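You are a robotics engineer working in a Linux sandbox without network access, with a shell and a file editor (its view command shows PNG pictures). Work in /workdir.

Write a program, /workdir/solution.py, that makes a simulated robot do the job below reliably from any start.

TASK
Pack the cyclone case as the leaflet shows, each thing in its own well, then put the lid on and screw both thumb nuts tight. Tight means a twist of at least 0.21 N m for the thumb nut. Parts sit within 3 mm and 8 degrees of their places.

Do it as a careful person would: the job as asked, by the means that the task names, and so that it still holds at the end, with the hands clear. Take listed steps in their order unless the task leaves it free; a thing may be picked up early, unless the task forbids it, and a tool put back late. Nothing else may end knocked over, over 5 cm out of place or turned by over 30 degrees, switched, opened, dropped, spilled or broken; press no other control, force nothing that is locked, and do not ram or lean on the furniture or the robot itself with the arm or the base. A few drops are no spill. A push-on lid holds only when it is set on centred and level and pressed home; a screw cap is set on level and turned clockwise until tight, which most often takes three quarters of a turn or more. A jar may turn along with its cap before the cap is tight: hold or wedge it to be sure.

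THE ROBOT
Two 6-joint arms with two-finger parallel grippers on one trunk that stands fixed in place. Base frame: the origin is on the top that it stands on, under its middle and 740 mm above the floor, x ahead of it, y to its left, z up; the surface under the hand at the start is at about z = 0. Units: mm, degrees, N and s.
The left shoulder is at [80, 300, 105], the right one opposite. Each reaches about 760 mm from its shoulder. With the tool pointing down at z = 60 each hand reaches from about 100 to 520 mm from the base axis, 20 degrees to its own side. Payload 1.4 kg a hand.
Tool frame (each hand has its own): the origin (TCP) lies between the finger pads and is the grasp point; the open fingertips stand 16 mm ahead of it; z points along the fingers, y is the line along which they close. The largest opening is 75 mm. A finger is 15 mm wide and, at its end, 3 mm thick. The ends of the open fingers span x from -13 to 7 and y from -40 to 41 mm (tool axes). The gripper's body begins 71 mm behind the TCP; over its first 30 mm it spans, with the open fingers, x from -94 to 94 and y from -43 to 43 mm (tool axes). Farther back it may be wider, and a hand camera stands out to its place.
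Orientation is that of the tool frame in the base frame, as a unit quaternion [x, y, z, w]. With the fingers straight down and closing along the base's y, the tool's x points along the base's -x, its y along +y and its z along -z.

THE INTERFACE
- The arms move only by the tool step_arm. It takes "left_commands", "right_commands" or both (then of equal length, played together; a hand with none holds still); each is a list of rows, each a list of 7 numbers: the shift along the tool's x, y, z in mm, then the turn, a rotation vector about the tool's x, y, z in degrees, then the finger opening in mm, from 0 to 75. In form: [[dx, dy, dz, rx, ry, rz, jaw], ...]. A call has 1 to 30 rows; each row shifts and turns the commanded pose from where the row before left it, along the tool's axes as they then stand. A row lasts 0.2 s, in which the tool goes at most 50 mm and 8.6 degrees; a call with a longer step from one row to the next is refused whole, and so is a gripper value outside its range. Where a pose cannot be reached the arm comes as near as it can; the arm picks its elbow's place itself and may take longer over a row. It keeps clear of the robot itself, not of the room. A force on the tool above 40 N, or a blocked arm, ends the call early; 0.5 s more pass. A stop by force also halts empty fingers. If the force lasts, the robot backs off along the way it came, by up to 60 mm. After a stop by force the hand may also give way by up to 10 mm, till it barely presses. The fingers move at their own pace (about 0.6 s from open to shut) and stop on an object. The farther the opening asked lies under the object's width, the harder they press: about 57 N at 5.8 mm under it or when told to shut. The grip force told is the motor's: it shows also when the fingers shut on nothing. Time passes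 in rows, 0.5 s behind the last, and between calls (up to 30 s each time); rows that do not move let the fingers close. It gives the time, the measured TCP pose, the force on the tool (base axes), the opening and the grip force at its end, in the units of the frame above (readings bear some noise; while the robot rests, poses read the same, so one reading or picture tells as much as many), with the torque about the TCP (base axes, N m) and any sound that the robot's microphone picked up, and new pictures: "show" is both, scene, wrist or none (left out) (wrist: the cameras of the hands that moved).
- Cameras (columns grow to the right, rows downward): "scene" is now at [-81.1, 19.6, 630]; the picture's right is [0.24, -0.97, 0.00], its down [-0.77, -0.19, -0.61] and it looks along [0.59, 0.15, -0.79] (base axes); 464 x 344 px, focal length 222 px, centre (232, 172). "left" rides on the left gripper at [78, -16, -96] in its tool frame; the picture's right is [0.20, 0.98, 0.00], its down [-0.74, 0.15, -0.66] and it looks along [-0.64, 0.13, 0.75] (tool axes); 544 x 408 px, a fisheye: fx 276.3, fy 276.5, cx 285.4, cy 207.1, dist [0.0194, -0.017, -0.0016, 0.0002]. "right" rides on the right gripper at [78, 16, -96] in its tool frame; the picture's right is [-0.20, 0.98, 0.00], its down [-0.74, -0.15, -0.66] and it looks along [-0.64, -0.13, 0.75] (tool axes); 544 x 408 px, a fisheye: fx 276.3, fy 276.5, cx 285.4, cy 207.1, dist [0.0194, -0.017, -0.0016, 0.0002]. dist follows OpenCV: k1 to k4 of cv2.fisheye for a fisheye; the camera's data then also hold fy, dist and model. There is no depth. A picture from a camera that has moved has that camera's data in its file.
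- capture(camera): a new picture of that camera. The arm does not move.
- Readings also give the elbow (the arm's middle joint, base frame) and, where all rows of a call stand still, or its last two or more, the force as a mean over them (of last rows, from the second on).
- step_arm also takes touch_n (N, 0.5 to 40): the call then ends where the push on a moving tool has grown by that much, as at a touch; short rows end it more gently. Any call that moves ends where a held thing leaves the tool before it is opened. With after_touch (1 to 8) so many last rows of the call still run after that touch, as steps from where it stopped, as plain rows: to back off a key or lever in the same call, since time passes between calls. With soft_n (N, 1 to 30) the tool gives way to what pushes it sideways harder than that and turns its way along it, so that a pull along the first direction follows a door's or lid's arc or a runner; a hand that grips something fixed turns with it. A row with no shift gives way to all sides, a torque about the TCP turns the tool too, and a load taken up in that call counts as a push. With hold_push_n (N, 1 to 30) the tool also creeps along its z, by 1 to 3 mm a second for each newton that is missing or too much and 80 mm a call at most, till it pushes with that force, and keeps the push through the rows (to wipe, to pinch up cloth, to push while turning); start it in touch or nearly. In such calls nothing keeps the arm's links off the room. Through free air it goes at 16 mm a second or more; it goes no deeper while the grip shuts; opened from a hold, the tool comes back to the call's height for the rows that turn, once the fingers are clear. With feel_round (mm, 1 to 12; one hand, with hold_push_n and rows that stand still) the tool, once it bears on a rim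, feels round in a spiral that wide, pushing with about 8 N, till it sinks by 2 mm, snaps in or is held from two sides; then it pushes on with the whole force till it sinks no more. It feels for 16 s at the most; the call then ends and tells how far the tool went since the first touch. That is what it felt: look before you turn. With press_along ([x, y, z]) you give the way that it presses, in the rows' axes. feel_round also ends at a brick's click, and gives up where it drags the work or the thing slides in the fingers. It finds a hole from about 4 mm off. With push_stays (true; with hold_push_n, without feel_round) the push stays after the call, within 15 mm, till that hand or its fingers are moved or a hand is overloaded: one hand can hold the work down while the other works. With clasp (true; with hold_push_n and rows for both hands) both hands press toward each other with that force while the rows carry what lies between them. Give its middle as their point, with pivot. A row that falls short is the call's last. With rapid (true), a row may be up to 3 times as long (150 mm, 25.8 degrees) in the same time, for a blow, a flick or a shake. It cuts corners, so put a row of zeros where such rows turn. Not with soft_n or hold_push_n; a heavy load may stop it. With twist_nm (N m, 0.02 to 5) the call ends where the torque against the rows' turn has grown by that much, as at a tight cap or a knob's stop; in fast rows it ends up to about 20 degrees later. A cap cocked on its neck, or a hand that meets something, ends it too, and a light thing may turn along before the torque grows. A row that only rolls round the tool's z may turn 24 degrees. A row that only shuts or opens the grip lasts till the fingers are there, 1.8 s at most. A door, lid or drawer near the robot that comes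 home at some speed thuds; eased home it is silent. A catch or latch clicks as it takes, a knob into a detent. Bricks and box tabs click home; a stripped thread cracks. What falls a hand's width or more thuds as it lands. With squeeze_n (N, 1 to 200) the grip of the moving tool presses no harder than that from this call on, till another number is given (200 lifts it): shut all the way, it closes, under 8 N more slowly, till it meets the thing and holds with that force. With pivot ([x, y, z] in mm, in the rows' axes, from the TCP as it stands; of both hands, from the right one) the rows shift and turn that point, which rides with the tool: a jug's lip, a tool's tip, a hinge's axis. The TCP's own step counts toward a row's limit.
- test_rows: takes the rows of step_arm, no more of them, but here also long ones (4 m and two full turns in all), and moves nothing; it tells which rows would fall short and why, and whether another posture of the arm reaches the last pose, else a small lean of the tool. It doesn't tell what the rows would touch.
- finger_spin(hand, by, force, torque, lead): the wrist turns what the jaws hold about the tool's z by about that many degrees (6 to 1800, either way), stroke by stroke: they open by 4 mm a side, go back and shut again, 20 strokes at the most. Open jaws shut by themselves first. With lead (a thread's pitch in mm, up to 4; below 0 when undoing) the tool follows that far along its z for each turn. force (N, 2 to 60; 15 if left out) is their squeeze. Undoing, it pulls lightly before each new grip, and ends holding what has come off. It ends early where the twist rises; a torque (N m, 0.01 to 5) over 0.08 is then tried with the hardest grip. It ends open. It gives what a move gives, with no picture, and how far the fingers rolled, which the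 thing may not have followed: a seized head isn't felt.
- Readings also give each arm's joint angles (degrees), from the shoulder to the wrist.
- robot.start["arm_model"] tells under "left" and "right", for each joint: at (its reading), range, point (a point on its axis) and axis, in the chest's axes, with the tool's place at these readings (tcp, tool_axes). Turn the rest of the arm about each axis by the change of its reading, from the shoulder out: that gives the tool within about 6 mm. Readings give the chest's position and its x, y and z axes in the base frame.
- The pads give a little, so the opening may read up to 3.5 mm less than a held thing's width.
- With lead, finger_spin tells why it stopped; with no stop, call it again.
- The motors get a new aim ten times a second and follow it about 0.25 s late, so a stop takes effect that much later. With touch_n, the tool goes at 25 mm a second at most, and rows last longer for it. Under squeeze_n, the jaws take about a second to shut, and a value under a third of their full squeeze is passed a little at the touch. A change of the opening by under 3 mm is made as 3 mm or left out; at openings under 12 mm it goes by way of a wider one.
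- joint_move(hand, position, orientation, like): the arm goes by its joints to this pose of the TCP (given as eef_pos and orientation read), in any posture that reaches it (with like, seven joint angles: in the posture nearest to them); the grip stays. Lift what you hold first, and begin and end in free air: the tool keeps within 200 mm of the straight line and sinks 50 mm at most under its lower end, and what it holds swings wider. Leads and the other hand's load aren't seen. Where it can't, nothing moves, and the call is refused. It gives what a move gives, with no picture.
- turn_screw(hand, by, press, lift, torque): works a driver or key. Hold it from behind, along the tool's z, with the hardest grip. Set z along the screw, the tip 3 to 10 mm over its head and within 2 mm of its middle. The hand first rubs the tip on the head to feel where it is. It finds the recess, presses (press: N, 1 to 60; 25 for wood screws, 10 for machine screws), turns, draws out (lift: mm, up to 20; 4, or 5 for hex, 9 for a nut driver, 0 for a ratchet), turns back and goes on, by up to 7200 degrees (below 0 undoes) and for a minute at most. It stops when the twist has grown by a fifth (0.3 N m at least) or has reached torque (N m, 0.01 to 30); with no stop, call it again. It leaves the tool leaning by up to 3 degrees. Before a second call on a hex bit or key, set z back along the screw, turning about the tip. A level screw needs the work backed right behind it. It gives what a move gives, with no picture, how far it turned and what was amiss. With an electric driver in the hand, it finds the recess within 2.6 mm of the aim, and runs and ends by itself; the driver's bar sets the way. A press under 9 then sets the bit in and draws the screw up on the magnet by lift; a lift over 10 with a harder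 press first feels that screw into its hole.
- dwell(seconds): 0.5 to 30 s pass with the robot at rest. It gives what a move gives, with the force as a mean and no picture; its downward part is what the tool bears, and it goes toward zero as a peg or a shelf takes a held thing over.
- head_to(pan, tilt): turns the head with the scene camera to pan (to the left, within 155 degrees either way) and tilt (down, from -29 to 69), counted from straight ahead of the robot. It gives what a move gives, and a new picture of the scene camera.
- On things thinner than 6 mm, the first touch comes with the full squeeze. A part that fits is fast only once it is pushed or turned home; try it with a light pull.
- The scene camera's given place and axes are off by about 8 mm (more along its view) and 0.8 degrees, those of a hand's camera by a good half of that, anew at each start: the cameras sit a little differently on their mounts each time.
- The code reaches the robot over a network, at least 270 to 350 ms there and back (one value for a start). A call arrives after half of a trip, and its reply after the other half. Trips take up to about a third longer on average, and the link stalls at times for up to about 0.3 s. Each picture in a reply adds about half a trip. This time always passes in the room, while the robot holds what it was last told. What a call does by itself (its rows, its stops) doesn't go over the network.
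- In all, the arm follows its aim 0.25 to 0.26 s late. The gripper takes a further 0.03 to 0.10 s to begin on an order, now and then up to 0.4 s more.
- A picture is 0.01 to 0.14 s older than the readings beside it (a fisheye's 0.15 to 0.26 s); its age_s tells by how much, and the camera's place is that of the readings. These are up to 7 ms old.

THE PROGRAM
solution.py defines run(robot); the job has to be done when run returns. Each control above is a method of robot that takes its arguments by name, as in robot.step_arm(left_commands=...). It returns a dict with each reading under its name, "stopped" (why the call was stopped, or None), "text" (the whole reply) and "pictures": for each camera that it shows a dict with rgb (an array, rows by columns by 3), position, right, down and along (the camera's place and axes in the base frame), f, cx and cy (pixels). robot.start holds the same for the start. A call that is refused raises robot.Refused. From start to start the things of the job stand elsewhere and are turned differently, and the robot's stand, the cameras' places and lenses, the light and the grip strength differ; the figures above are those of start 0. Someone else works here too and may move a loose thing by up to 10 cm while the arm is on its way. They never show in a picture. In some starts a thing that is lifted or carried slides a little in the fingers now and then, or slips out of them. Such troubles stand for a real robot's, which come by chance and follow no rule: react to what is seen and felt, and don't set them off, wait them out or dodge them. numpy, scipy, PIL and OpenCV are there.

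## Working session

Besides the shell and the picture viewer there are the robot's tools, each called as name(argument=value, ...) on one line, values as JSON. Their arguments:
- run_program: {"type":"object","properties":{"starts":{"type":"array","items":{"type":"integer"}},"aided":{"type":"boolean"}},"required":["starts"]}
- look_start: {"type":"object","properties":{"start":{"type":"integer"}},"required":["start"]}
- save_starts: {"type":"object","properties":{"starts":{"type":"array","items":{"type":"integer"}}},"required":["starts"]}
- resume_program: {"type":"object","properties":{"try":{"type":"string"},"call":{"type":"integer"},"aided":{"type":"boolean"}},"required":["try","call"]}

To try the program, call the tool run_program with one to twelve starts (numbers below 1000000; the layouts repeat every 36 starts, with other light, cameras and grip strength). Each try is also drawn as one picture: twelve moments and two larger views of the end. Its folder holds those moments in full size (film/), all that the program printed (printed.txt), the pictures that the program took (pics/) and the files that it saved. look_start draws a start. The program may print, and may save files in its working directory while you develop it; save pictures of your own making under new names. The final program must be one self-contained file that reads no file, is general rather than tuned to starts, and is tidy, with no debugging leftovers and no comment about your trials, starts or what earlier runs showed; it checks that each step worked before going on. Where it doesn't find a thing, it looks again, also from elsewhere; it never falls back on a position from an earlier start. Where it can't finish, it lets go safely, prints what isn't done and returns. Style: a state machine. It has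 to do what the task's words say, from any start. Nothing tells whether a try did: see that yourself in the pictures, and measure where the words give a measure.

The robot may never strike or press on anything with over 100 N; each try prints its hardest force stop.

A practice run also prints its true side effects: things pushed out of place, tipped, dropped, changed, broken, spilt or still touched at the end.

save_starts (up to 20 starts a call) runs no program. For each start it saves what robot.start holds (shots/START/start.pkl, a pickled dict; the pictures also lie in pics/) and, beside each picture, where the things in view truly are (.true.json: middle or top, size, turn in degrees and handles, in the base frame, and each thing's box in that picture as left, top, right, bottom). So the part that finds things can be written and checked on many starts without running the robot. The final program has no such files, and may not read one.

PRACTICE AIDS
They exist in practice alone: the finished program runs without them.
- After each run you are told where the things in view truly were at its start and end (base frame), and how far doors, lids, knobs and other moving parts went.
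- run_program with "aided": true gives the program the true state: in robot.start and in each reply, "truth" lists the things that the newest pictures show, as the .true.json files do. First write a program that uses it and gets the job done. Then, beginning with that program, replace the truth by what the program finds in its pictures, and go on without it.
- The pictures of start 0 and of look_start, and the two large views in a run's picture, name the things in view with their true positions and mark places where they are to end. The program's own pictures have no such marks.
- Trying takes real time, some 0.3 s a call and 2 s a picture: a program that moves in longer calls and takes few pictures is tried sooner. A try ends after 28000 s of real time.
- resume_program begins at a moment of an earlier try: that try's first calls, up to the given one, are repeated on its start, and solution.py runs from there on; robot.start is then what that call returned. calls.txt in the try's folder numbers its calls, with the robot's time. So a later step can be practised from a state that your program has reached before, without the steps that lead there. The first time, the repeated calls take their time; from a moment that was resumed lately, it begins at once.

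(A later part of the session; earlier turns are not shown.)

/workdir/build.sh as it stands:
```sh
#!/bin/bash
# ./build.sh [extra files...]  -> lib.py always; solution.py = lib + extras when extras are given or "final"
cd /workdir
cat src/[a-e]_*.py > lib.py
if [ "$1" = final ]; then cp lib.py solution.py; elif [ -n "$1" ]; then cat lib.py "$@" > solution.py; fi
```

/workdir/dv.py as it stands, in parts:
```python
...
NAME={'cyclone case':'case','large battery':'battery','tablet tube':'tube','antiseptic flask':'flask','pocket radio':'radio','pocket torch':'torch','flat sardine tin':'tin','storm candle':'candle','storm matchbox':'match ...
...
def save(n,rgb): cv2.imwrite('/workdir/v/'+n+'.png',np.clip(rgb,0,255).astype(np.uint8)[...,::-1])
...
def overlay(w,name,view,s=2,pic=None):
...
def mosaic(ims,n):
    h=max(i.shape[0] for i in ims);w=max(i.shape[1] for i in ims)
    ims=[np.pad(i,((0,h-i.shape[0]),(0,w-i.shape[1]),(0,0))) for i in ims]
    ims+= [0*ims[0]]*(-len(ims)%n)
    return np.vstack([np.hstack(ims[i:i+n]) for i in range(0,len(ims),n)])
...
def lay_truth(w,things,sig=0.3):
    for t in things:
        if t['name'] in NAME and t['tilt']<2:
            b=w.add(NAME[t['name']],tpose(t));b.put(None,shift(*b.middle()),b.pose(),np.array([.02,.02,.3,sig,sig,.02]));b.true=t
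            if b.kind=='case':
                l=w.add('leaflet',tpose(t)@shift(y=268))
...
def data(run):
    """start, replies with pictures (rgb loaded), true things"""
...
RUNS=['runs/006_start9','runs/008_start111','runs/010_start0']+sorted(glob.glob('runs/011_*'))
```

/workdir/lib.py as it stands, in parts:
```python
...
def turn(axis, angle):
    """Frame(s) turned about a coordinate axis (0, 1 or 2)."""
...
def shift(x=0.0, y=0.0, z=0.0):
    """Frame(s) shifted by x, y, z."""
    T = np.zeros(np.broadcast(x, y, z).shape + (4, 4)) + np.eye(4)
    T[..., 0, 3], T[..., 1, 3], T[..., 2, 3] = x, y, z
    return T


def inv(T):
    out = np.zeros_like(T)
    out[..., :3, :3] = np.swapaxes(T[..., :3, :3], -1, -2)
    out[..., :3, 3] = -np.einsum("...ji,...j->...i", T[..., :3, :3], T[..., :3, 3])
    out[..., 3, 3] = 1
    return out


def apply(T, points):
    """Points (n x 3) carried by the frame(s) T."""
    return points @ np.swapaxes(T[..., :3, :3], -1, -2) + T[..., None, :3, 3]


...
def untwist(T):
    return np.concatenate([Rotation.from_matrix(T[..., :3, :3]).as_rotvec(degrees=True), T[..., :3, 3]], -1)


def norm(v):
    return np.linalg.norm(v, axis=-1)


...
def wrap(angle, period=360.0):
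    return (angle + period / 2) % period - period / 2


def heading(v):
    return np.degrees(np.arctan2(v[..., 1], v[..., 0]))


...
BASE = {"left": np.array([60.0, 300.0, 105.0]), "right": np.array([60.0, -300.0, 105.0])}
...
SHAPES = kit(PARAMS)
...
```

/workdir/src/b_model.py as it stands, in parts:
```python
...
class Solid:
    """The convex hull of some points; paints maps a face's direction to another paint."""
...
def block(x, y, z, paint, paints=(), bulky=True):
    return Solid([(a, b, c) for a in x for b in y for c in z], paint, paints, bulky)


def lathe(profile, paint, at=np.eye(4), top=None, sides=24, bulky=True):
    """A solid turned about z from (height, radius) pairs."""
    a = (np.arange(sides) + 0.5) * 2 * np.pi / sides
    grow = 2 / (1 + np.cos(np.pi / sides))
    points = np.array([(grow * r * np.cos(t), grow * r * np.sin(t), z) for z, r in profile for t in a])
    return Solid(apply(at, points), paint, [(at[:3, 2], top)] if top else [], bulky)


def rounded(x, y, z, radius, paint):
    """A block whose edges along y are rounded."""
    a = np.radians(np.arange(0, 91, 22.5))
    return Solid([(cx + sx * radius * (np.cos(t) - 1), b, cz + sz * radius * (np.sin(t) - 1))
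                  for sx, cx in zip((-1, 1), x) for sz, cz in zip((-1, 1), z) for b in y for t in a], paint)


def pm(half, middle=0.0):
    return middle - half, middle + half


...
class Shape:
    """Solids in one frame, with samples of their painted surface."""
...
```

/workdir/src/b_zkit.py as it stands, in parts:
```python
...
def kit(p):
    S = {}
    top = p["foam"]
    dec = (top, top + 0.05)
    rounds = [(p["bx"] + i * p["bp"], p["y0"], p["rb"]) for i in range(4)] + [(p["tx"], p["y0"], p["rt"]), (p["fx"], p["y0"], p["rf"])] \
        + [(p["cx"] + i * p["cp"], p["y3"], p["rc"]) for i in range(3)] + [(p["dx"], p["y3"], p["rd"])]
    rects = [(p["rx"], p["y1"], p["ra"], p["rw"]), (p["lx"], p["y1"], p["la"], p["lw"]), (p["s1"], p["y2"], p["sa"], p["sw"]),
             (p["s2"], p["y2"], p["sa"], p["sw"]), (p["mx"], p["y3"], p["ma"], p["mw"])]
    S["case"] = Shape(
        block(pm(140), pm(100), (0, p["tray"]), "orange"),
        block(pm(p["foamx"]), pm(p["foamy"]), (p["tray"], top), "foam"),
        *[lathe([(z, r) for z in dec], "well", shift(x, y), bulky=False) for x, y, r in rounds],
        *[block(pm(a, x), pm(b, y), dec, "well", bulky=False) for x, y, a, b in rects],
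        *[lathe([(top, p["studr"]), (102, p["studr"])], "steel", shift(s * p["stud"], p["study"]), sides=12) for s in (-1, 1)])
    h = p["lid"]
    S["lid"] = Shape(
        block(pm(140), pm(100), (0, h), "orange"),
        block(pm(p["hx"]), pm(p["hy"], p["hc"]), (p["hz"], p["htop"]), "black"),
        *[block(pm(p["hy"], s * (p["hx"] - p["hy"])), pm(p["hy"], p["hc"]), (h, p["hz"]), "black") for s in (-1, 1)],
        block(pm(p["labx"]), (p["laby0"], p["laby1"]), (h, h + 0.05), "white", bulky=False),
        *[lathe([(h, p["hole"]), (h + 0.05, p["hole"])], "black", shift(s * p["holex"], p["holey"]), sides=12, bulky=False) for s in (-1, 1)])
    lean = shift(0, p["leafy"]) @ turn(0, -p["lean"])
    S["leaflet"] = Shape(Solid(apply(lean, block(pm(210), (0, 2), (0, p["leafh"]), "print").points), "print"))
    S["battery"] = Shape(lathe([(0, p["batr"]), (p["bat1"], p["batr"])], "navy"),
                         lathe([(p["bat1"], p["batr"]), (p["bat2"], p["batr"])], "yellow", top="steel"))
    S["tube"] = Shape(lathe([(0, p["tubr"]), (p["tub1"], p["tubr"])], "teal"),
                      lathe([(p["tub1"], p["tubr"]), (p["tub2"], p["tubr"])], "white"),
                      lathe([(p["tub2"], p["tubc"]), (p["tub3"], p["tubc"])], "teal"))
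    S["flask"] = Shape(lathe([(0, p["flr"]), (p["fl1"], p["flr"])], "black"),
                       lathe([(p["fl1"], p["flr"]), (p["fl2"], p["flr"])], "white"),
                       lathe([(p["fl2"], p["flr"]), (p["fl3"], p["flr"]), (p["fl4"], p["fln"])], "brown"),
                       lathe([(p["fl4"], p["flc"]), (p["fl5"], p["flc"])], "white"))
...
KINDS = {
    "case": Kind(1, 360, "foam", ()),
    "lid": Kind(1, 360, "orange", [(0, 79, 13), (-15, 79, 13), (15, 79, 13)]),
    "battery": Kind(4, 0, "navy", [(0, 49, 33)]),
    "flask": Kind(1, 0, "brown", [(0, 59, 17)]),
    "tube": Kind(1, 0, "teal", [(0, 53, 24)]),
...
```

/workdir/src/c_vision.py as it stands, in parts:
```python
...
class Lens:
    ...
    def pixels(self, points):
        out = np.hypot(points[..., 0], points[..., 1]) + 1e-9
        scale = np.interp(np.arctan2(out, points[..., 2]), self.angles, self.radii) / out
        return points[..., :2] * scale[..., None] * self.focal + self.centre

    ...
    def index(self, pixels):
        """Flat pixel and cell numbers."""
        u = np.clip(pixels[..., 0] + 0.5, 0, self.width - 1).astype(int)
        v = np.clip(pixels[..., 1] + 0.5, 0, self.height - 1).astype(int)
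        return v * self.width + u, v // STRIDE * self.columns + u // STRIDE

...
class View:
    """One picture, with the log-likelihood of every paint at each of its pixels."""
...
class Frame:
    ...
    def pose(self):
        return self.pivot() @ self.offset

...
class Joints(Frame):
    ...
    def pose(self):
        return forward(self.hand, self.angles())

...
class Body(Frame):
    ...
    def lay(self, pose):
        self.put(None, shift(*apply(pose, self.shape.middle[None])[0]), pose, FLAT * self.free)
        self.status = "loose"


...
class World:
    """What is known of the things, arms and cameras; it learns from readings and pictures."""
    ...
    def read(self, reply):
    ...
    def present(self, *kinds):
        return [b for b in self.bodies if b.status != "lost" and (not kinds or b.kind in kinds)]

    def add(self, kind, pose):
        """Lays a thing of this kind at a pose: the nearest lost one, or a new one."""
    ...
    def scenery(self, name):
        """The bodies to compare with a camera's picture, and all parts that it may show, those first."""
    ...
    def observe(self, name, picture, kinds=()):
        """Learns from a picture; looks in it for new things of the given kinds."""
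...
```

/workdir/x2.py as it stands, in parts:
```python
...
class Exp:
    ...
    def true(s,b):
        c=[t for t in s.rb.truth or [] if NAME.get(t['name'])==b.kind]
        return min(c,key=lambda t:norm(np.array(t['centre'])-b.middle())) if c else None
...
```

View /workdir/v/o.png

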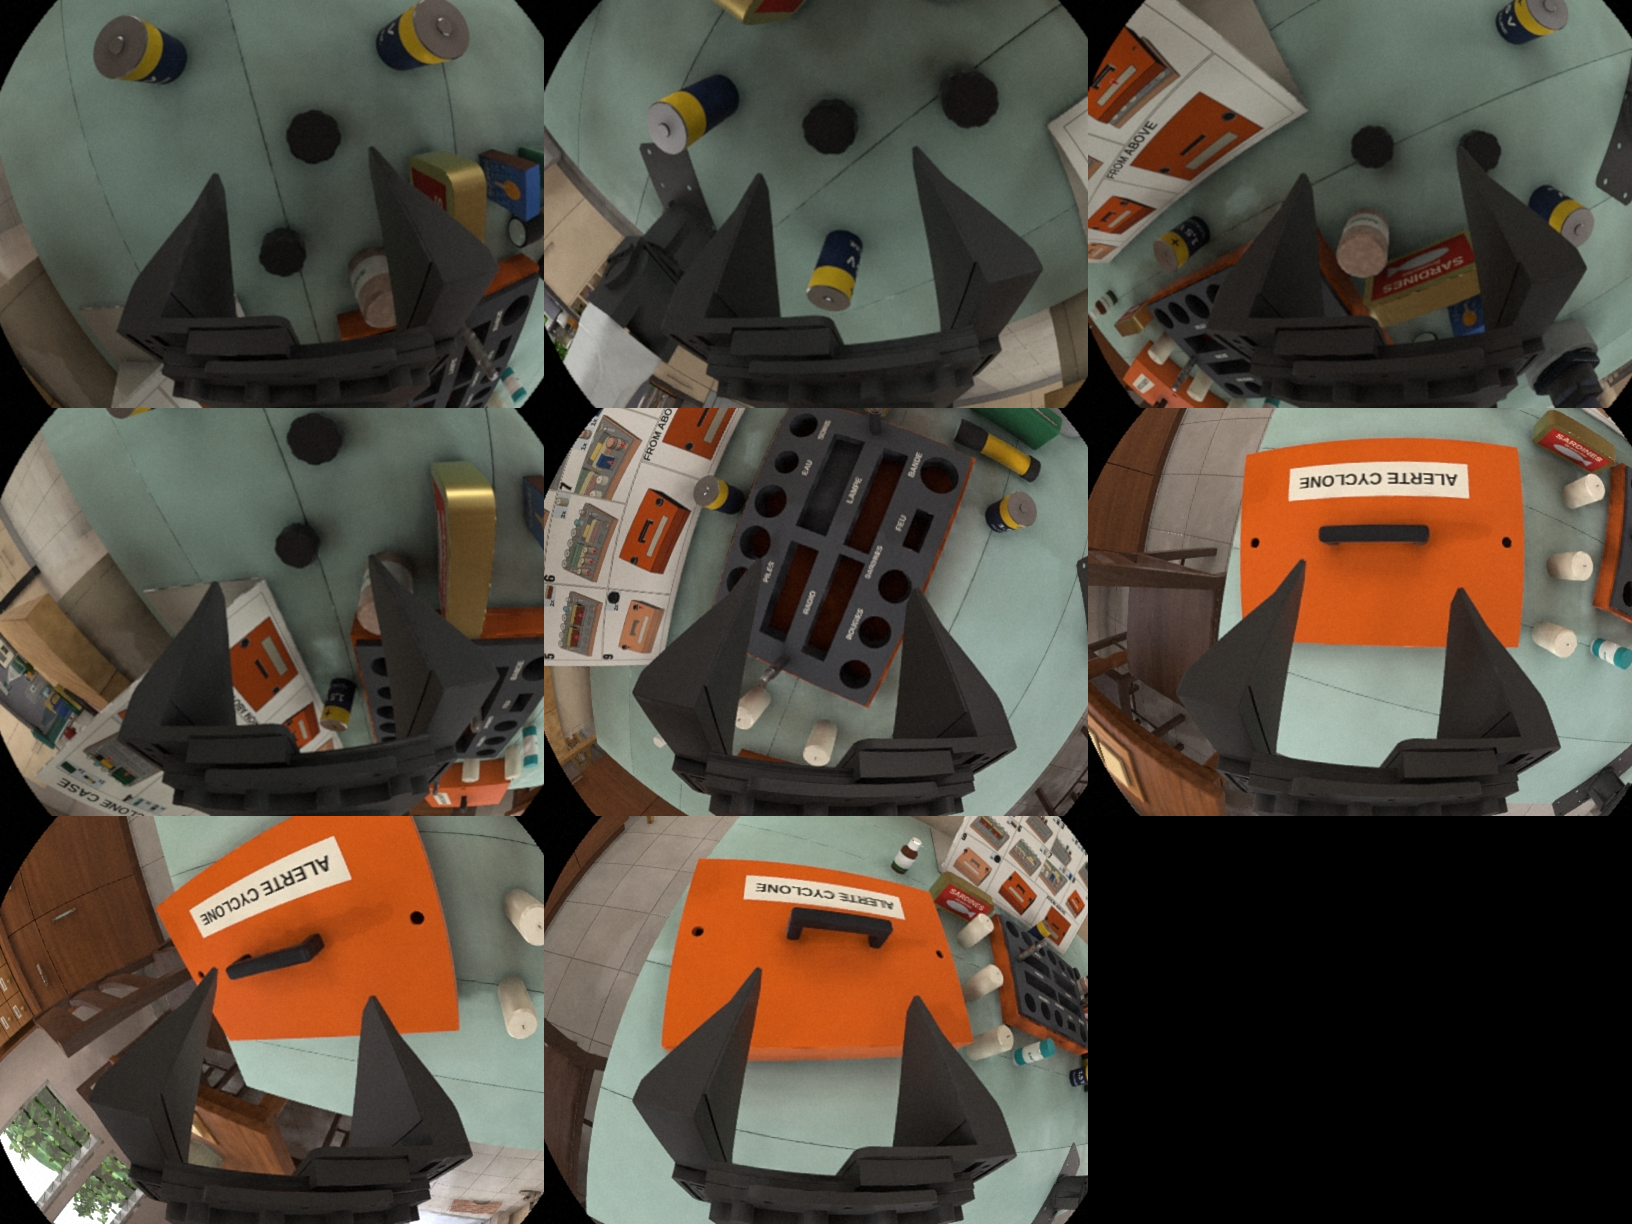

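```bash
cd /workdir && cat tplan.py && cat layouts.py && cat fitp.py && time python tplan.py 2>&1 | tail -40 | cut -c1-250
```

```text
from dv import *
import sys
ns=sys.argv[1:] or sorted((n for n in os.listdir('shots') if os.path.exists(f'shots/{n}/start.pkl')),key=int)
for n in ns:
    s=pickle.load(open(f'shots/{n}/start.pkl','rb'));w=World(s);t0=time.time()
    th={(t['name'],tuple(t['centre'])):t for c in('scene','left','right') for t in json.load(open(f'shots/{n}/pics/000_{c}.true.json'))['things']}
    lay_truth(w,th.values());C=w.present('case')[0].pose()
    if not w.present('lid'): w.add('lid',C@shift(-373,-100))
    out=[]
    for step in STEPS:
        todo=list(step);tries=0
        while todo and tries<12:
            tries+=1;P=[]
            for well in todo[:1] if todo[0][0]==todo[-1][0] else todo:
                for b in w.present(well[0]):
                    if b.status=='loose':
                        p=plan_move(w,b,C@shift(*well[1:]))
                        if p: P.append((p.cost,id(p),p,well))
            if not P: out.append('FAIL:'+','.join(t[0]+'%d'%min([norm((b.middle()-BASE['left'])[:2]) for b in w.present(t[0]) if b.status=='loose'] or [0]) for t in todo));break
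            _,_,p,well=min(P);p.body.lay(p.goal)
            out.append('%s%s%d/%d%s'%(well[0][:3],p.pick.hand[0].upper(),between(p.pick.tool[:3,2],-Z).round(),p.cost,'' if p.final else '*'))
            if p.final: p.body.status='packed';todo.remove(well)
    print(n,'%.0fs'%(time.time()-t0),' '.join(out),flush=True)
import json,os,numpy as np,cv2
ss=sorted(int(s) for s in os.listdir('shots') if os.path.exists(f'shots/{s}/start.pkl'))
col={'large battery':(0,200,255),'tablet tube':(200,200,0),'antiseptic flask':(0,60,130),'pocket radio':(0,160,0),'pocket torch':(0,120,255),'flat sardine tin':(0,0,220),'storm candle':(150,150,150),'storm matchbox':(255,0,0),'bandage roll':(200,120,255),'cyclone case':(0,0,0)}
S=0.36
W,H=int(1050*S),int(850*S)
M=np.full((H*7,W*5,3),255,np.uint8)
def P(x,y): return (int((550-y)*S),int((800-x)*S))
for i,s in enumerate(ss[:35]):
    im=np.full((H,W,3),255,np.uint8)
    for t in json.load(open(f'shots/{s}/pics/000_scene.true.json'))['things']:
        x,y,z=t['centre'];a=np.radians(t['yaw']);sx,sy,_=t['size']
        if sx==sy: cv2.circle(im,P(x,y),int(sx/2*S),col[t['name']],-1)
        else:
            pts=[P(x+np.cos(a)*u*sx/2-np.sin(a)*v*sy/2,y+np.sin(a)*u*sx/2+np.cos(a)*v*sy/2) for u,v in[(1,1),(1,-1),(-1,-1),(-1,1)]]
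            (cv2.polylines(im,[np.array(pts)],True,(0,0,0)) if 'case' in t['name'] else cv2.fillPoly(im,[np.array(pts)],col[t['name']]))
    for y in(300,-300):
        cv2.circle(im,P(60,y),4,(0,0,0),-1); cv2.circle(im,P(60,y),int(520*S),(210,210,210))
    cv2.putText(im,str(s),(5,20),0,0.6,(0,0,0),2); cv2.rectangle(im,(0,0),(W-1,H-1),(0,0,0))
    M[(i//5)*H:(i//5+1)*H,(i%5)*W:(i%5+1)*W]=im
cv2.imwrite('v/lay.png',M)
from dv import *
import col,sys
D=[d for d in col.D if d['name']!='scene']
P=dict(PARAMS)
if os.path.exists('params.pkl'): P.update({k:v for k,v in pickle.load(open('params.pkl','rb')).items() if k in P and k not in sys.argv[2:]})
names=list(P)
def allshapes(p):
    S=kit(p);S['f0'],S['f1']=finger(p,-1),finger(p,1);return S
def verts(sh): return np.vstack([s.points for s in sh.solids])
Ws=[col.rebuild(d) for d in D]
idx={};sig=[];cur=[]
def var(key,s):
    if key not in idx: idx[key]=np.arange(len(sig),len(sig)+len(s));sig.extend(s);cur.extend([0.]*len(s))
    return idx[key]
ip=var('p',[4.]*len(names));ib=var('bias',[1.,1.])
ref={}
for d,w in zip(D,Ws):
    d['ic']=var(id(d),[2,2,2,8,8,8]);d['im']=var((d['run'],d['name']),list(MOUNT_ERROR))
    for k,b in enumerate(w.bodies):
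        key=(d['run'],b.kind,tuple(b.true['centre']) if b.true else k)
        b.i=var(key,[.4,.35,.35] if b.true else [5,5,5]);b.base=ref.setdefault(key,tpose(b.true) if b.true else b.pose())
cur=np.array(cur);sig=np.array(sig)
for d,w in zip(D,Ws): cur[d['im']]=d['x'][w.camera[d['name']].slot]
for it,reach in enumerate(eval(sys.argv[1])):
    p={k:P[k]+cur[i] for k,i in zip(names,ip)};S=allshapes(p)
    dV={k:np.zeros((len(names),len(verts(s)),3)) for k,s in S.items()}
    for j,k in enumerate(names):
        for kk,s in allshapes({**p,k:p[k]+.02}).items(): dV[kk][j]=(verts(s)-verts(S[kk]))/.02
    E={}
    for k,s in S.items():
        e=[];o=0
        for so in s.solids:
            e.append(o+np.argmin(norm(so.ends[:,:,None]-so.points),-1));o+=len(so.points)
        E[k]=np.vstack(e)
    A=np.diag(1/sig**2);g=-cur/sig**2;st={}
    for d,w in zip(D,Ws):
        h=d['name'];L=w.lens[h];v=View(L,d['pic'])
        cam=d['cam']@twist(cur[d['ic']]);tool=cam@inv(MOUNT[h]@twist(cur[d['im']]))
        w.tool[h].put(None,tool,tool,SAG);w.camera[h].put(None,cam,cam,SAG)
        for b in w.bodies:
            T=b.base@twist([0,0,cur[b.i[0]],*cur[b.i[1:]],0]);b.put(None,T,T,FLAT);b.shape=S[b.kind]
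        for f in w.fingers[h]: f.shape=S['f%d'%(f.side>0)]
        for b,local,n,found in w.marks(h,v,reach):
            k=getattr(b,'kind',None) or 'f%d'%(b.side>0)
            good=np.isfinite(found[:,0]);s=st.setdefault(k,[0,0,[]]);s[0]+=len(good);s[1]+=good.sum()
            if good.sum()<3: continue
            local,n,found=local[good],n[good],found[good]
            V=verts(S[k]);a,c=V[E[k][:,0]],V[E[k][:,1]]
            t=np.clip(np.sum((local[:,None]-a)*(c-a),-1)/np.sum((c-a)**2,-1),0,1)
            j=norm(a+t[...,None]*(c-a)-local[:,None]).argmin(1);t=t[np.arange(len(j)),j][:,None]
            dP=dV[k][:,E[k][j,0]]*(1-t)+dV[k][:,E[k][j,1]]*t
            T=inv(cam)@b.pose();Q=apply(T,local)
            px=L.pixels(Q+np.vstack([np.zeros(3),.01*np.eye(3)])[:,None])
            br=lambda u:np.log(v.rgb.reshape(-1,3)[L.index(u)[0]].mean(-1)+5)
            con=br(found+2*n)-br(found-2*n);Bf=np.c_[np.clip(con,-1.5,1.5),np.zeros(len(n))]
            r=np.sum((found-px[0])*n,1)-Bf@cur[ib];G=np.sum((px[1:]-px[0])*n,2).T/.01;Gl=G@T[:3,:3]
            Jp=np.einsum('pnk,nk->np',dP,Gl);Jc=-np.c_[np.radians(np.cross(Q,G)),G]
            if k[0]=='f' and len(k)==2: I=np.r_[ip,ib,d['im']];J=np.c_[Jp,Bf,Jc]
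            else: I=np.r_[ip,ib,d['ic'],b.i];J=np.c_[Jp,Bf,Jc,np.radians(np.cross(local,Gl))[:,2],Gl[:,:2]]
            W=1/(1+(r/(.25*reach))**2)/(.25*max(1,len(r)/60));s[2].append(r)
            A[np.ix_(I,I)]+=J.T*W@J;g[I]+=J.T@(W*r)
    cur+=np.linalg.solve(A,g)
    print(it,' '.join('%s %d%% %.2f'%(k,100*s[1]/s[0],1.48*np.median(abs(np.concatenate(s[2])))) for k,s in st.items() if s[2]),'bias',cur[ib],flush=True)
sd=np.sqrt(np.diag(np.linalg.inv(A)))
p={k:round(float(P[k]+cur[i]),2) for k,i in zip(names,ip)}
print(', '.join('%s=%.2f%s'%(k,p[k],'?' if sd[i]>.5 else '') for k,i in zip(names,ip)))
print('mounts',np.array([cur[i] for k,i in idx.items() if isinstance(k,tuple) and len(k)==2]))
pickle.dump(p,open('params.pkl','wb'))
for d in D: d['cam']=d['cam']@twist(cur[d['ic']])
s=open('src/b_zkit.py').read();a=s.index('PARAMS = dict(');b=s.index('def finger')
open('src/b_zkit.py','w').write(s[:a]+'PARAMS = dict('+', '.join('%s=%.2f'%x for x in p.items())+')\n\n\n'+s[b:])
0 12s batL20/8 batL10/7 batL20/9 batL10/9 flaL10/7 tubL15/7 radL0/6 torL0/10 tinL0/5 FAIL:tin568 canL0/4 canL0/5 canL50/13 banR10/7 matL15/7
2 9s batL10/7 batL10/6 batL20/9 batR15/7 tubL0/6 flaL45/24 radL0/5 torL0/9 tinL0/5 tinL30/18 canL0/5 canL0/6 canL0/7 banR0/4 matL0/4
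3 9s batL15/7 batR10/6 batR0/6 batR0/5 flaR20/8 tubL40/12 radR0/16* radR10/6 torR0/9 tinL10/7 tinR15/7 canR0/4 canL0/5 canR10/7 banR0/4 matR0/4
4 8s batL0/5 batL0/5 batL15/7 batL35/13 tubL0/6 flaL0/6 radL0/5 torL0/8 tinL10/8 tinL35/11 canL0/4 canL0/5 canL0/5 banL0/5 matL5/5
5 9s batL10/6 batL10/6 batR15/7 batR5/7 tubL0/6 flaL30/10 radL0/5 torL0/8 tinL15/7 tinL10/7 canL0/4 canL0/5 canL40/11 banR0/4 matL5/5
6 9s batL20/8 batL10/7 batL10/6 batL25/9 flaL65/26 tubL60/25* tubL0/6 radL0/6 torL0/10 tinL5/6 tinL30/24 canL0/4 canL0/5 canL40/14 banL0/6 matL25/13
7 10s batL20/8 batL10/7 batL10/6 batR25/9 flaL10/7 tubL40/11 radL0/6 torL0/10 tinL0/6 FAIL:tin669 canL0/4 canL5/6 canL40/12 matL0/4 banL0/6
8 9s batL20/8 batL10/7 batL10/7 batL0/8 flaL30/10 tubL40/11 radL0/6 torL0/8 tinL0/5 tinL30/24 canL0/4 canL0/7 canL55/14 banR10/6 matR25/9
9 7s batL20/10 batR30/10 batR25/9 batR10/7 tubL25/9 flaL30/10 torR5/9 radR0/16* radL5/6 tinL10/7 tinR5/5 canL0/7 canL0/5 canL0/6 banR0/6 matR25/9
10 10s batL20/8 batL10/7 batL20/8 batL0/9 tubL0/6 flaL55/16 radL0/6 torL0/10 tinL0/18 tinL40/23 canL0/4 canL25/9 canL60/20 matL0/4 banL0/6
11 7s batR35/10 batR30/10 batR25/9 batR10/7 tubL25/9 flaL30/10 torR5/11 radL40/15 tinR15/9 tinL35/11 canL10/7 canL0/5 canL0/6 banR0/4 matR0/4
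12 8s batL20/8 batL10/7 batL10/6 batL20/8 tubL0/6 flaL35/11 radL0/6 torL0/10 tinL0/5 FAIL:tin616 canL0/4 canL0/5 canL60/21 banL0/4 matR25/9
13 7s batL20/8 batL20/8 batL20/8 batR25/9 flaL10/7 tubL40/11 radL0/6 torL0/8 tinL0/6 FAIL:tin558 canL0/4 canL45/13 canL55/17 banL0/4 matL0/4
14 10s batL20/8 batL10/7 batL10/7 batL0/6 flaL45/13 tubL50/28 radL0/6 torL0/10 tinL0/5 tinL30/24 canL0/4 canL0/5 canL0/5 matL0/4 banL0/6
15 9s batL20/8 batL10/7 batL20/8 batR25/9 flaL30/10 tubL50/15 radL0/6 torL0/8 tinL0/18 tinL35/30 canL0/5 canL10/7 canL30/11 matL0/4 banL0/6
16 9s batL20/8 batL10/7 batL25/9 batL30/10 tubL0/6 flaL10/8 radL0/6 torL0/8 tinL0/5 tinL30/24 canL0/4 canL5/6 canL55/15 matL0/4 banL0/6
17 11s batL20/8 batL20/8 batL10/7 batR25/9 flaL15/7 tubL35/10 radL0/6 torL0/8 tinL0/6 tinL60/28* tinL0/5 canL0/4 canL0/5 canL5/6 banL0/6 matL20/8
18 10s batL20/8 batL10/7 batL20/8 batL0/8 flaL30/10 FAIL:tube684 radL0/6 torL0/8 tinL0/5 tinL30/45* tinL0/5 canL0/4 canL0/5 canL55/14 banL0/6 matL15/7
19 11s batL20/8 batL20/8 batL25/9 batL30/10 flaL0/6 tubL25/9 radL0/6 torL0/9 tinL0/5 tinL55/24* tinL0/5 canL0/4 canL15/8 canL20/8 matL0/4 banL0/6
20 8s batL30/10 batL20/9 batL20/8 batL30/10 flaL30/10 tubL45/14 radL10/8 torL0/9 tinL0/6 FAIL:tin675 canL0/4 canL0/5 canL0/7 banR0/6 matL0/7
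21 7s batL0/5 batL0/5 batL0/5 batL35/13 flaL0/6 tubL10/6 radL0/5 torL0/8 tinL10/7 tinR30/10 canL0/4 canL0/5 canL0/5 banL0/5 matR30/10
22 9s batL20/8 batL10/7 batL10/6 batL30/10 tubL0/6 flaL20/8 radL0/6 torL0/10 tinL0/5 tinL40/12 canL10/10 FAIL:candle525,candle525 matL0/4 banL0/5
24 10s batL20/8 batL10/7 batL10/6 batL0/7 flaL30/10 tubL40/11 radL0/6 torL0/10 tinL0/5 tinL30/23 canL0/4 canL25/9 canL45/13 matL0/4 banL0/6
25 8s batL10/7 batL10/7 batL15/8 batR15/7 flaL0/6 tubL15/8 radL0/5 torR5/11 tinL0/6 tinL20/16 canL0/4 canL30/11 canL45/12 banR0/4 matL5/5
26 9s batL20/8 batL10/7 batL20/8 batL25/9 flaL25/9 tubL30/9 radL0/6 torL0/8 tinL0/5 tinL55/22* tinL0/5 canL0/4 canL0/5 canL55/14 banL0/6 matR25/9
27 9s batL20/8 batL20/8 batL10/8 batL25/9 tubL20/8 flaL45/13 radL0/6 torL0/8 tinL0/5 FAIL:tin552 canL0/4 canL0/5 canL45/13 matL0/4 banR0/6
28 9s batL20/8 batL20/8 batL25/9 batL0/8 tubL0/6 flaL55/20 radL0/6 torL0/8 tinL0/5 FAIL:tin590 canL0/4 canL0/5 canL45/12 matL0/4 banL0/6
29 9s batL0/6 batL10/6 batL0/7 batL10/7 flaL0/5 tubL0/5 radL0/5 torL5/9 tinL0/5 tinL30/12 canL0/4 canL30/10 canL45/12 matL0/4 banL0/6
30 8s batL20/10 batR30/10 batR25/9 batR10/7 flaR0/6 tubL25/9 radR0/16* radL5/6 torL25/15 tinR15/7 tinL10/11 canL0/7 canL0/5 canL0/6 matR0/4 banR15/7
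31 10s batL10/7 batL10/6 batL0/6 batR15/7 tubL30/10 flaL30/10 radL0/5 torL0/10 tinL0/5 tinL20/19 canL0/4 canL0/5 canL20/8 matL5/5 banR10/6
32 8s batL20/10 batR30/10 batR25/9 batR15/8 tubL25/9 flaL30/10 torR5/9 radR0/16* radL5/6 tinR15/7 tinL20/8 canL0/7 canL0/6 canL0/6 banR0/4 matR0/4
33 9s batL20/8 batL10/7 batL10/7 batL20/8 flaL10/8 tubL30/9 radL0/6 torL0/10 tinL0/5 tinL40/12 canL0/4 canL0/5 FAIL:candle490 matR25/9 banL40/14
34 10s batL10/6 batL0/6 batL0/6 batL5/7 flaL25/9 tubL40/12 radL10/7 torL0/8 tinL0/5 tinL10/8 canL0/4 canL0/6 canL40/11 banR0/5 matL0/6
35 9s batL20/8 batL10/7 batL10/6 batL25/9 tubL0/6 flaL15/7 radL0/6 torL0/10 tinL0/5 tinL35/29 canL0/4 canL0/5 canL55/14 banR0/6 matL25/11
real	5m8.581s
user	5m7.170s
sys	0m1.172s
```

```bash
cd /workdir && cat > t.py <<'E'
from dv import *
for s in (0,7,12,13,20,27,28,18,15,35):
    th=json.load(open(f'shots/{s}/pics/000_scene.true.json'))['things']
    for t in th:
        v=np.array(t['centre'][:2])-BASE['left'][:2];vr=np.array(t['centre'][:2])-BASE['right'][:2]
        if min(norm(v),norm(vr))>520 and t['name']!='cyclone case': print(s,NAME[t['name']],t['centre'][:2],'d %.0f/%.0f'%(norm(v),norm(vr)),'off radial %.0f / %.0f'%(wrap(t['yaw']-heading(v),180),wrap(t['yaw']-heading(vr),180)) if 'tin' in t['name'] else '')
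E
python t.py; python layouts.py
```

```text
0 tin [618.0, 190.0] d 569/743 off radial -67 / 61
0 candle [690.0, 303.0] d 630/872 
7 tube [648.0, 222.0] d 593/786 
7 tin [728.0, 259.0] d 669/871 off radial 83 / 39
7 candle [614.0, 159.0] d 572/719 
12 flask [618.0, 163.0] d 575/725 
12 tin [672.0, 223.0] d 617/805 off radial -47 / 85
12 candle [755.0, 230.0] d 699/874 
13 tube [621.0, 137.0] d 584/711 
13 tin [613.0, 219.0] d 559/758 off radial 56 / 5
13 candle [654.0, 183.0] d 605/766 
13 candle [720.0, 266.0] d 661/869 
20 tube [653.0, 165.0] d 608/754 
20 flask [588.0, 204.0] d 537/730 
20 tin [734.0, 261.0] d 675/877 off radial 84 / 41
27 flask [648.0, 184.0] d 599/762 
27 tin [606.0, 213.0] d 553/749 off radial 55 / 3
27 candle [686.0, 262.0] d 627/841 
28 flask [730.0, 184.0] d 680/827 
28 tin [649.0, 259.0] d 590/812 off radial 54 / 6
28 candle [625.0, 151.0] d 584/723 
18 tube [744.0, 275.0] d 684/894 
18 flask [552.0, 76.0] d 541/619 
18 tin [602.0, 208.0] d 550/743 off radial -66 / 61
18 candle [716.0, 208.0] d 662/830 
15 tube [699.0, 215.0] d 645/821 
15 flask [533.0, 58.0] d 531/593 
15 tin [661.0, 276.0] d 601/832 off radial 33 / -13
15 candle [588.0, 183.0] d 541/716 
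35 tin [623.0, 201.0] d 572/754 off radial -5 / -57
35 candle [713.0, 287.0] d 653/878 
35 matchbox [510.0, 22.0] d 529/553 
```

View /workdir/v/lay.png

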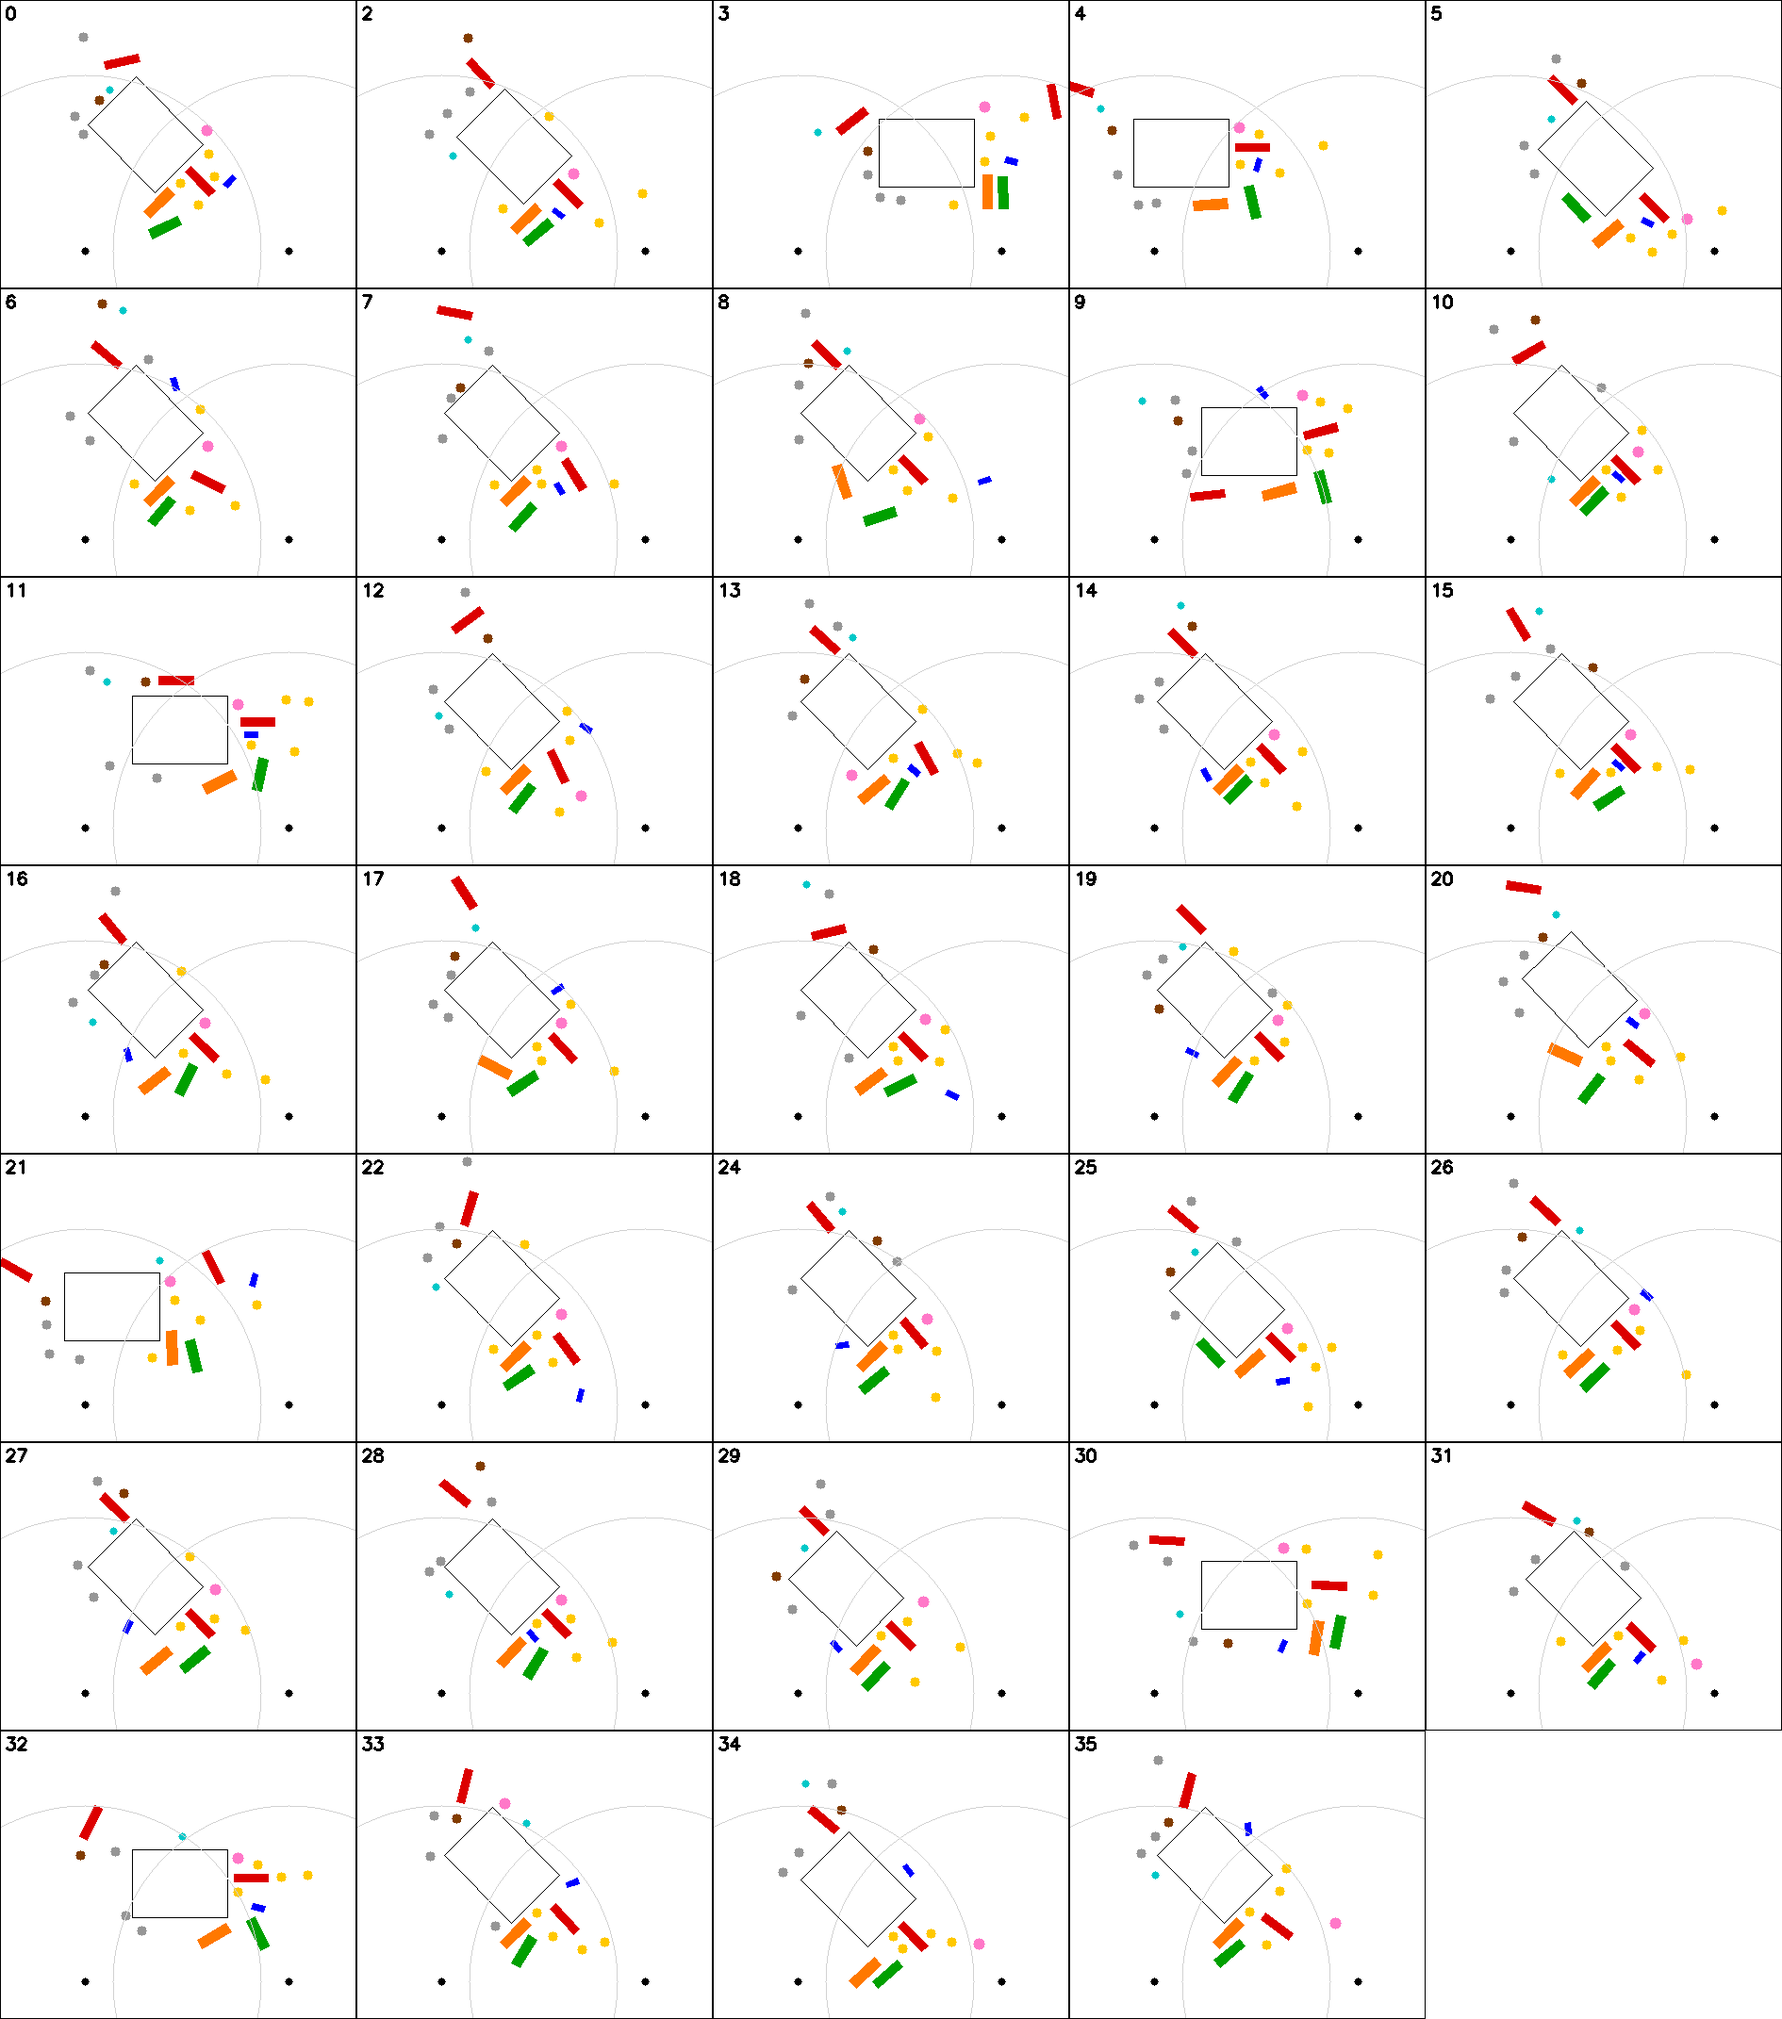

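```bash
cd /workdir
python - <<'E'
p='/workdir/src/b_zkit.py';s=open(p).read()
a=s.index('    S["battery"]');b=s.index('    return S')
s=s[:a]+'''    S["battery"] = Shape(lathe([(0, 16.5 - p["batb"]), (p["batb"], 16.5), (p["bat1"], 16.5)], "navy"),
                         lathe([(p["bat1"], 16.5), (p["bat2"], 16.5)], "yellow"),
                         lathe([(p["bat2"], 16.5), (p["bat3"], 16.5 - p["batt"])], "steel"))
    S["tube"] = Shape(lathe([(0, 12 - p["tubb"]), (p["tubb"], 12), (p["tub1"], 12)], "teal"),
                      lathe([(p["tub1"], 12), (p["tub2"], 12)], "white"),
                      lathe([(p["tub2"], 12), (66 - p["tubt"], 12), (66, 12 - p["tubt"])], "teal"))
    S["flask"] = Shape(lathe([(0, 14 - p["flb"]), (p["flb"], 14), (p["fl1"], 14)], "black"),
                       lathe([(p["fl1"], 14), (p["fl2"], 14)], "white"),
                       lathe([(p["fl2"], 14), (p["fl3"], 14), (p["fl4"], p["fln"])], "brown"),
                       lathe([(p["fl4"], p["flc"]), (65 - p["flt"], p["flc"]), (65, p["flc"] - p["flt"])], "white"))
    S["candle"] = Shape(lathe([(0, 15 - p["canb"]), (p["canb"], 15), (p["canh"] - p["cant"], 15), (p["canh"], 15 - p["cant"])], "wax"))
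    S["bandage"] = Shape(lathe([(0, 18 - p["banb"]), (p["banb"], 18), (p["ban1"], 18)], "pink"),
                         lathe([(p["ban1"], 18), (p["ban2"], 18)], "white"),
                         lathe([(p["ban2"], 18), (p["ban3"] - p["bant"], 18), (p["ban3"], 18 - p["bant"])], "pink"))
    S["nut"] = Shape(lathe([(0, p["nutr"]), (p["nuth"] - p["nutt"], p["nutr"]), (p["nuth"], p["nutr"] - p["nutt"])], "black"))
    S["radio"] = Shape(rounded(p["radx"], p["rady"], p["radz"], p["radr"], p["radb"], "green"),
                       block(pm(p["antx"]), pm(p["antr"], p["anty"]), (p["radz"], p["radz"] + 2), "steel", bulky=False),
                       block((p["dial0"], p["dial1"]), (-p["rady"] - 0.05, -p["rady"]), (p["dial2"], p["dial3"]), "wax", bulky=False))
    axis = shift(z=14.5) @ turn(1, 90)
    S["torch"] = Shape(lathe([(-50, 14.5 - p["tob"]), (-50 + p["tob"], 14.5), (p["to1"], 14.5)], "black", axis),
                       lathe([(p["to1"], p["tor1"]), (p["to2"], p["tor1"])], "yellow", axis),
                       lathe([(p["to2"], p["tor1"]), (p["to3"], 14.5), (50 - p["tot"], 14.5), (50, 14.5 - p["tot"])], "black", axis, top="steel"))
    S["tin"] = Shape(rounded(51, 12, 60, p["tinr"], p["tinb"], "gold"),
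                     block(pm(p["tlx"]), pm(12.05), pm(p["tlz"], 30), "red", bulky=False))
    S["matchbox"] = Shape(block(pm(18.5), pm(8), (0, p["matz"]), "blue", [(X, "brown"), (-X, "brown")]))
'''+s[b:]
s=s.replace('''        *[lathe([(top, p["studr"]), (102, p["studr"])], "steel", shift(s * p["stud"], p["study"]), sides=12) for s in (-1, 1)])''',
'''        *[lathe([(low, r), (high, r)], "steel", shift(s * 122), sides=12) for s in (-1, 1)
          for low, high, r in ((top, p["studh"], p["studr"]), (p["studh"], 102, p["studt"]))])''')
s=s.replace('''        block(pm(140), pm(100), (0, p["tray"]), "orange"),''','''        Solid([(x * (140 - c), y * (100 - c), z) for x in (-1, 1) for y in (-1, 1) for z, c in ((0, p["trayb"]), (p["trayb"], 0), (p["tray"], 0))], "orange"),''')
import re
a=s.index('PARAMS = dict(');b=s.index('def finger')
old=eval(s[a+9:b].strip())
body=s[:a]+s[b:]
used=set(re.findall(r'p\["(\w+)"\]',body))
new=dict(batb=1,bat3=59.5,batt=1,tubb=1,tubt=1,flb=1,flt=1,canb=1,cant=1.5,canh=56.5,banb=1.5,bant=1.5,ban3=54,nutt=1,radx=48,rady=14,radz=60.5,radr=3,radb=2,tob=1,tot=1,tinb=.7,studh=84,studr=5,studt=4,trayb=1,matz=54,foam=40,tray=32)
P={k:new.get(k,old.get(k)) for k in list(old)+list(new) if k in used}
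assert set(P)==used,used-set(P)
s=s[:a]+'PARAMS = dict('+', '.join('%s=%.2f'%x for x in P.items())+')\n\n\n'+s[b:]
open(p,'w').write(s)
p='/workdir/src/b_model.py';s=open(p).read()
a=s.index('def rounded');b=s.index('def pm')
s=s[:a]+'''def rounded(half_x, half_y, height, radius, bevel, paint):
    """A standing block whose edges along y are rounded, and the others bevelled."""
    a = np.radians(np.arange(0, 91, 22.5))
    return Solid([(sx * (half_x - radius + (radius - cut) * np.cos(t)), sy * (half_y - bevel + cut),
                   height / 2 + sz * (height / 2 - radius + (radius - cut) * np.sin(t)))
                  for sx in (-1, 1) for sy in (-1, 1) for sz in (-1, 1) for cut in (0, bevel) for t in a], paint)


'''+s[b:]
open(p,'w').write(s)
E
rm params.pkl; ./build.sh; cat > train.py <<'E'
"""Track the logged pictures from true poses; store poses for colour and size fitting."""
from dv import *
World.review=lambda *a:None
out=[]
LIDS={'016':shift(593,457)@turn(2,59)}
for run in RUNS+['runs/016_start2']:
    s,R,th=data(run)
    w=World(s);lay_truth(w,th)
    if '016' in run: w.add('lid',LIDS['016']);w.add('nut',shift(230,-182));w.add('nut',shift(307,-157));w.present('leaflet')[0].lay(w.present('case')[0].pose()@shift(-20,268))
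    for c in s['pictures']: View(w.lens[c],s['pictures'][c])
    if '008' in run: R=R[3:]+R[:3]
    for rep in range(2):
      for i,r in enumerate(R):
        w.read(r)
        for c,p in r['pictures'].items():
            v=w.observe(c,p,[k for k in('lid',) if len(w.present(k))<KINDS[k].count] if c!='scene' else ())
            if rep: out.append(dict(run=run,name=c,pic=p,white=w.lens[c].white,cam=w.camera[c].pose(),reply={k:x for k,x in r.items() if k!='pictures'},x=w.state.x.copy(),
                bodies=[(b.kind,b.pose(),getattr(b,'true',None)) for b in w.present()],parts=[T for _,T in w.scenery(c)[1]]))
    C=w.present('case')[0].pose()
    print(run,len(R),[(b.kind,untwist(inv(C)@b.pose())[2:5].round(),b.support) for b in w.present('lid','nut','leaflet')])
pickle.dump(out,open('track.pkl','wb'))
E
time python train.py
```

```text
runs/006_start9 28 [('leaflet', array([ -0.,  12., 281.]), (np.int64(25), 28)), ('lid', array([  -4., -374.,  -88.]), (np.int64(26), 31))]
runs/008_start111 11 [('leaflet', array([ -0.,   1., 275.]), (np.int64(18), 31))]
runs/010_start0 16 [('leaflet', array([ -0.,   0., 270.]), (np.int64(23), 23)), ('lid', array([-113., -371., -134.]), (np.int64(47), 52))]
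runs/011_start11 14 [('leaflet', array([  0.,  -8., 278.]), (np.int64(34), 37)), ('lid', array([  82., -372.,   -4.]), (np.int64(28), 57))]
runs/011_start15 17 [('leaflet', array([ -0.,  -8., 278.]), (np.int64(32), 32))]
runs/011_start20 16 [('leaflet', array([  3.,   2., 273.]), (np.int64(26), 41)), ('lid', array([  16., -390., -191.]), (np.int64(34), 44))]
runs/011_start30 14 [('leaflet', array([ -0., -10., 275.]), (np.int64(18), 33))]
runs/011_start4 16 [('leaflet', array([  1.,  -5., 272.]), (np.int64(27), 38)), ('lid', array([ -86., -365., -126.]), (np.int64(4), 6))]
runs/011_start6 16 [('leaflet', array([  0.,   0., 278.]), (np.int64(14), 17))]
runs/016_start2 8 [('leaflet', array([-17.,  12., 276.]), (np.int64(7), 38)), ('lid', array([-166., -417., -107.]), (np.int64(233), 267)), ('nut', array([135., 289.,  90.]), (np.int64(17), 28)), ('nut', array([135., 216., 128.]), (np.int64(4), 4))]
real	1m17.219s
user	1m16.285s
sys	0m0.660s
```

```bash
cd /workdir && cat > t.py <<'E'
from dv import *
World.review=lambda *a:None
ims=[]
for n in (2,9,4,20):
    s=pickle.load(open(f'shots/{n}/start.pkl','rb'));w=World(s)
    th=json.load(open(f'shots/{n}/pics/000_scene.true.json'))['things'];lay_truth(w,th);w.present('leaflet')[0].status='lost'
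    p=s['pictures']['scene'];View(w.lens['scene'],p);v=w.observe('scene',p)
    C=w.present('case')[0].pose();im=overlay(w,'scene',v,2,p['rgb'])
    P=apply(inv(w.camera['scene'].pose())@C@shift(y=268),SHAPES['leaflet'].solids[0].points)
    for u in v.lens.pixels(P): cv2.circle(im,tuple(np.int32(u*2+.5)),3,(255,0,255),-1)
    ims.append(im[:500,100:])
save('o',mosaic(ims,2))
E
python t.py
```

```text
(no output)
```

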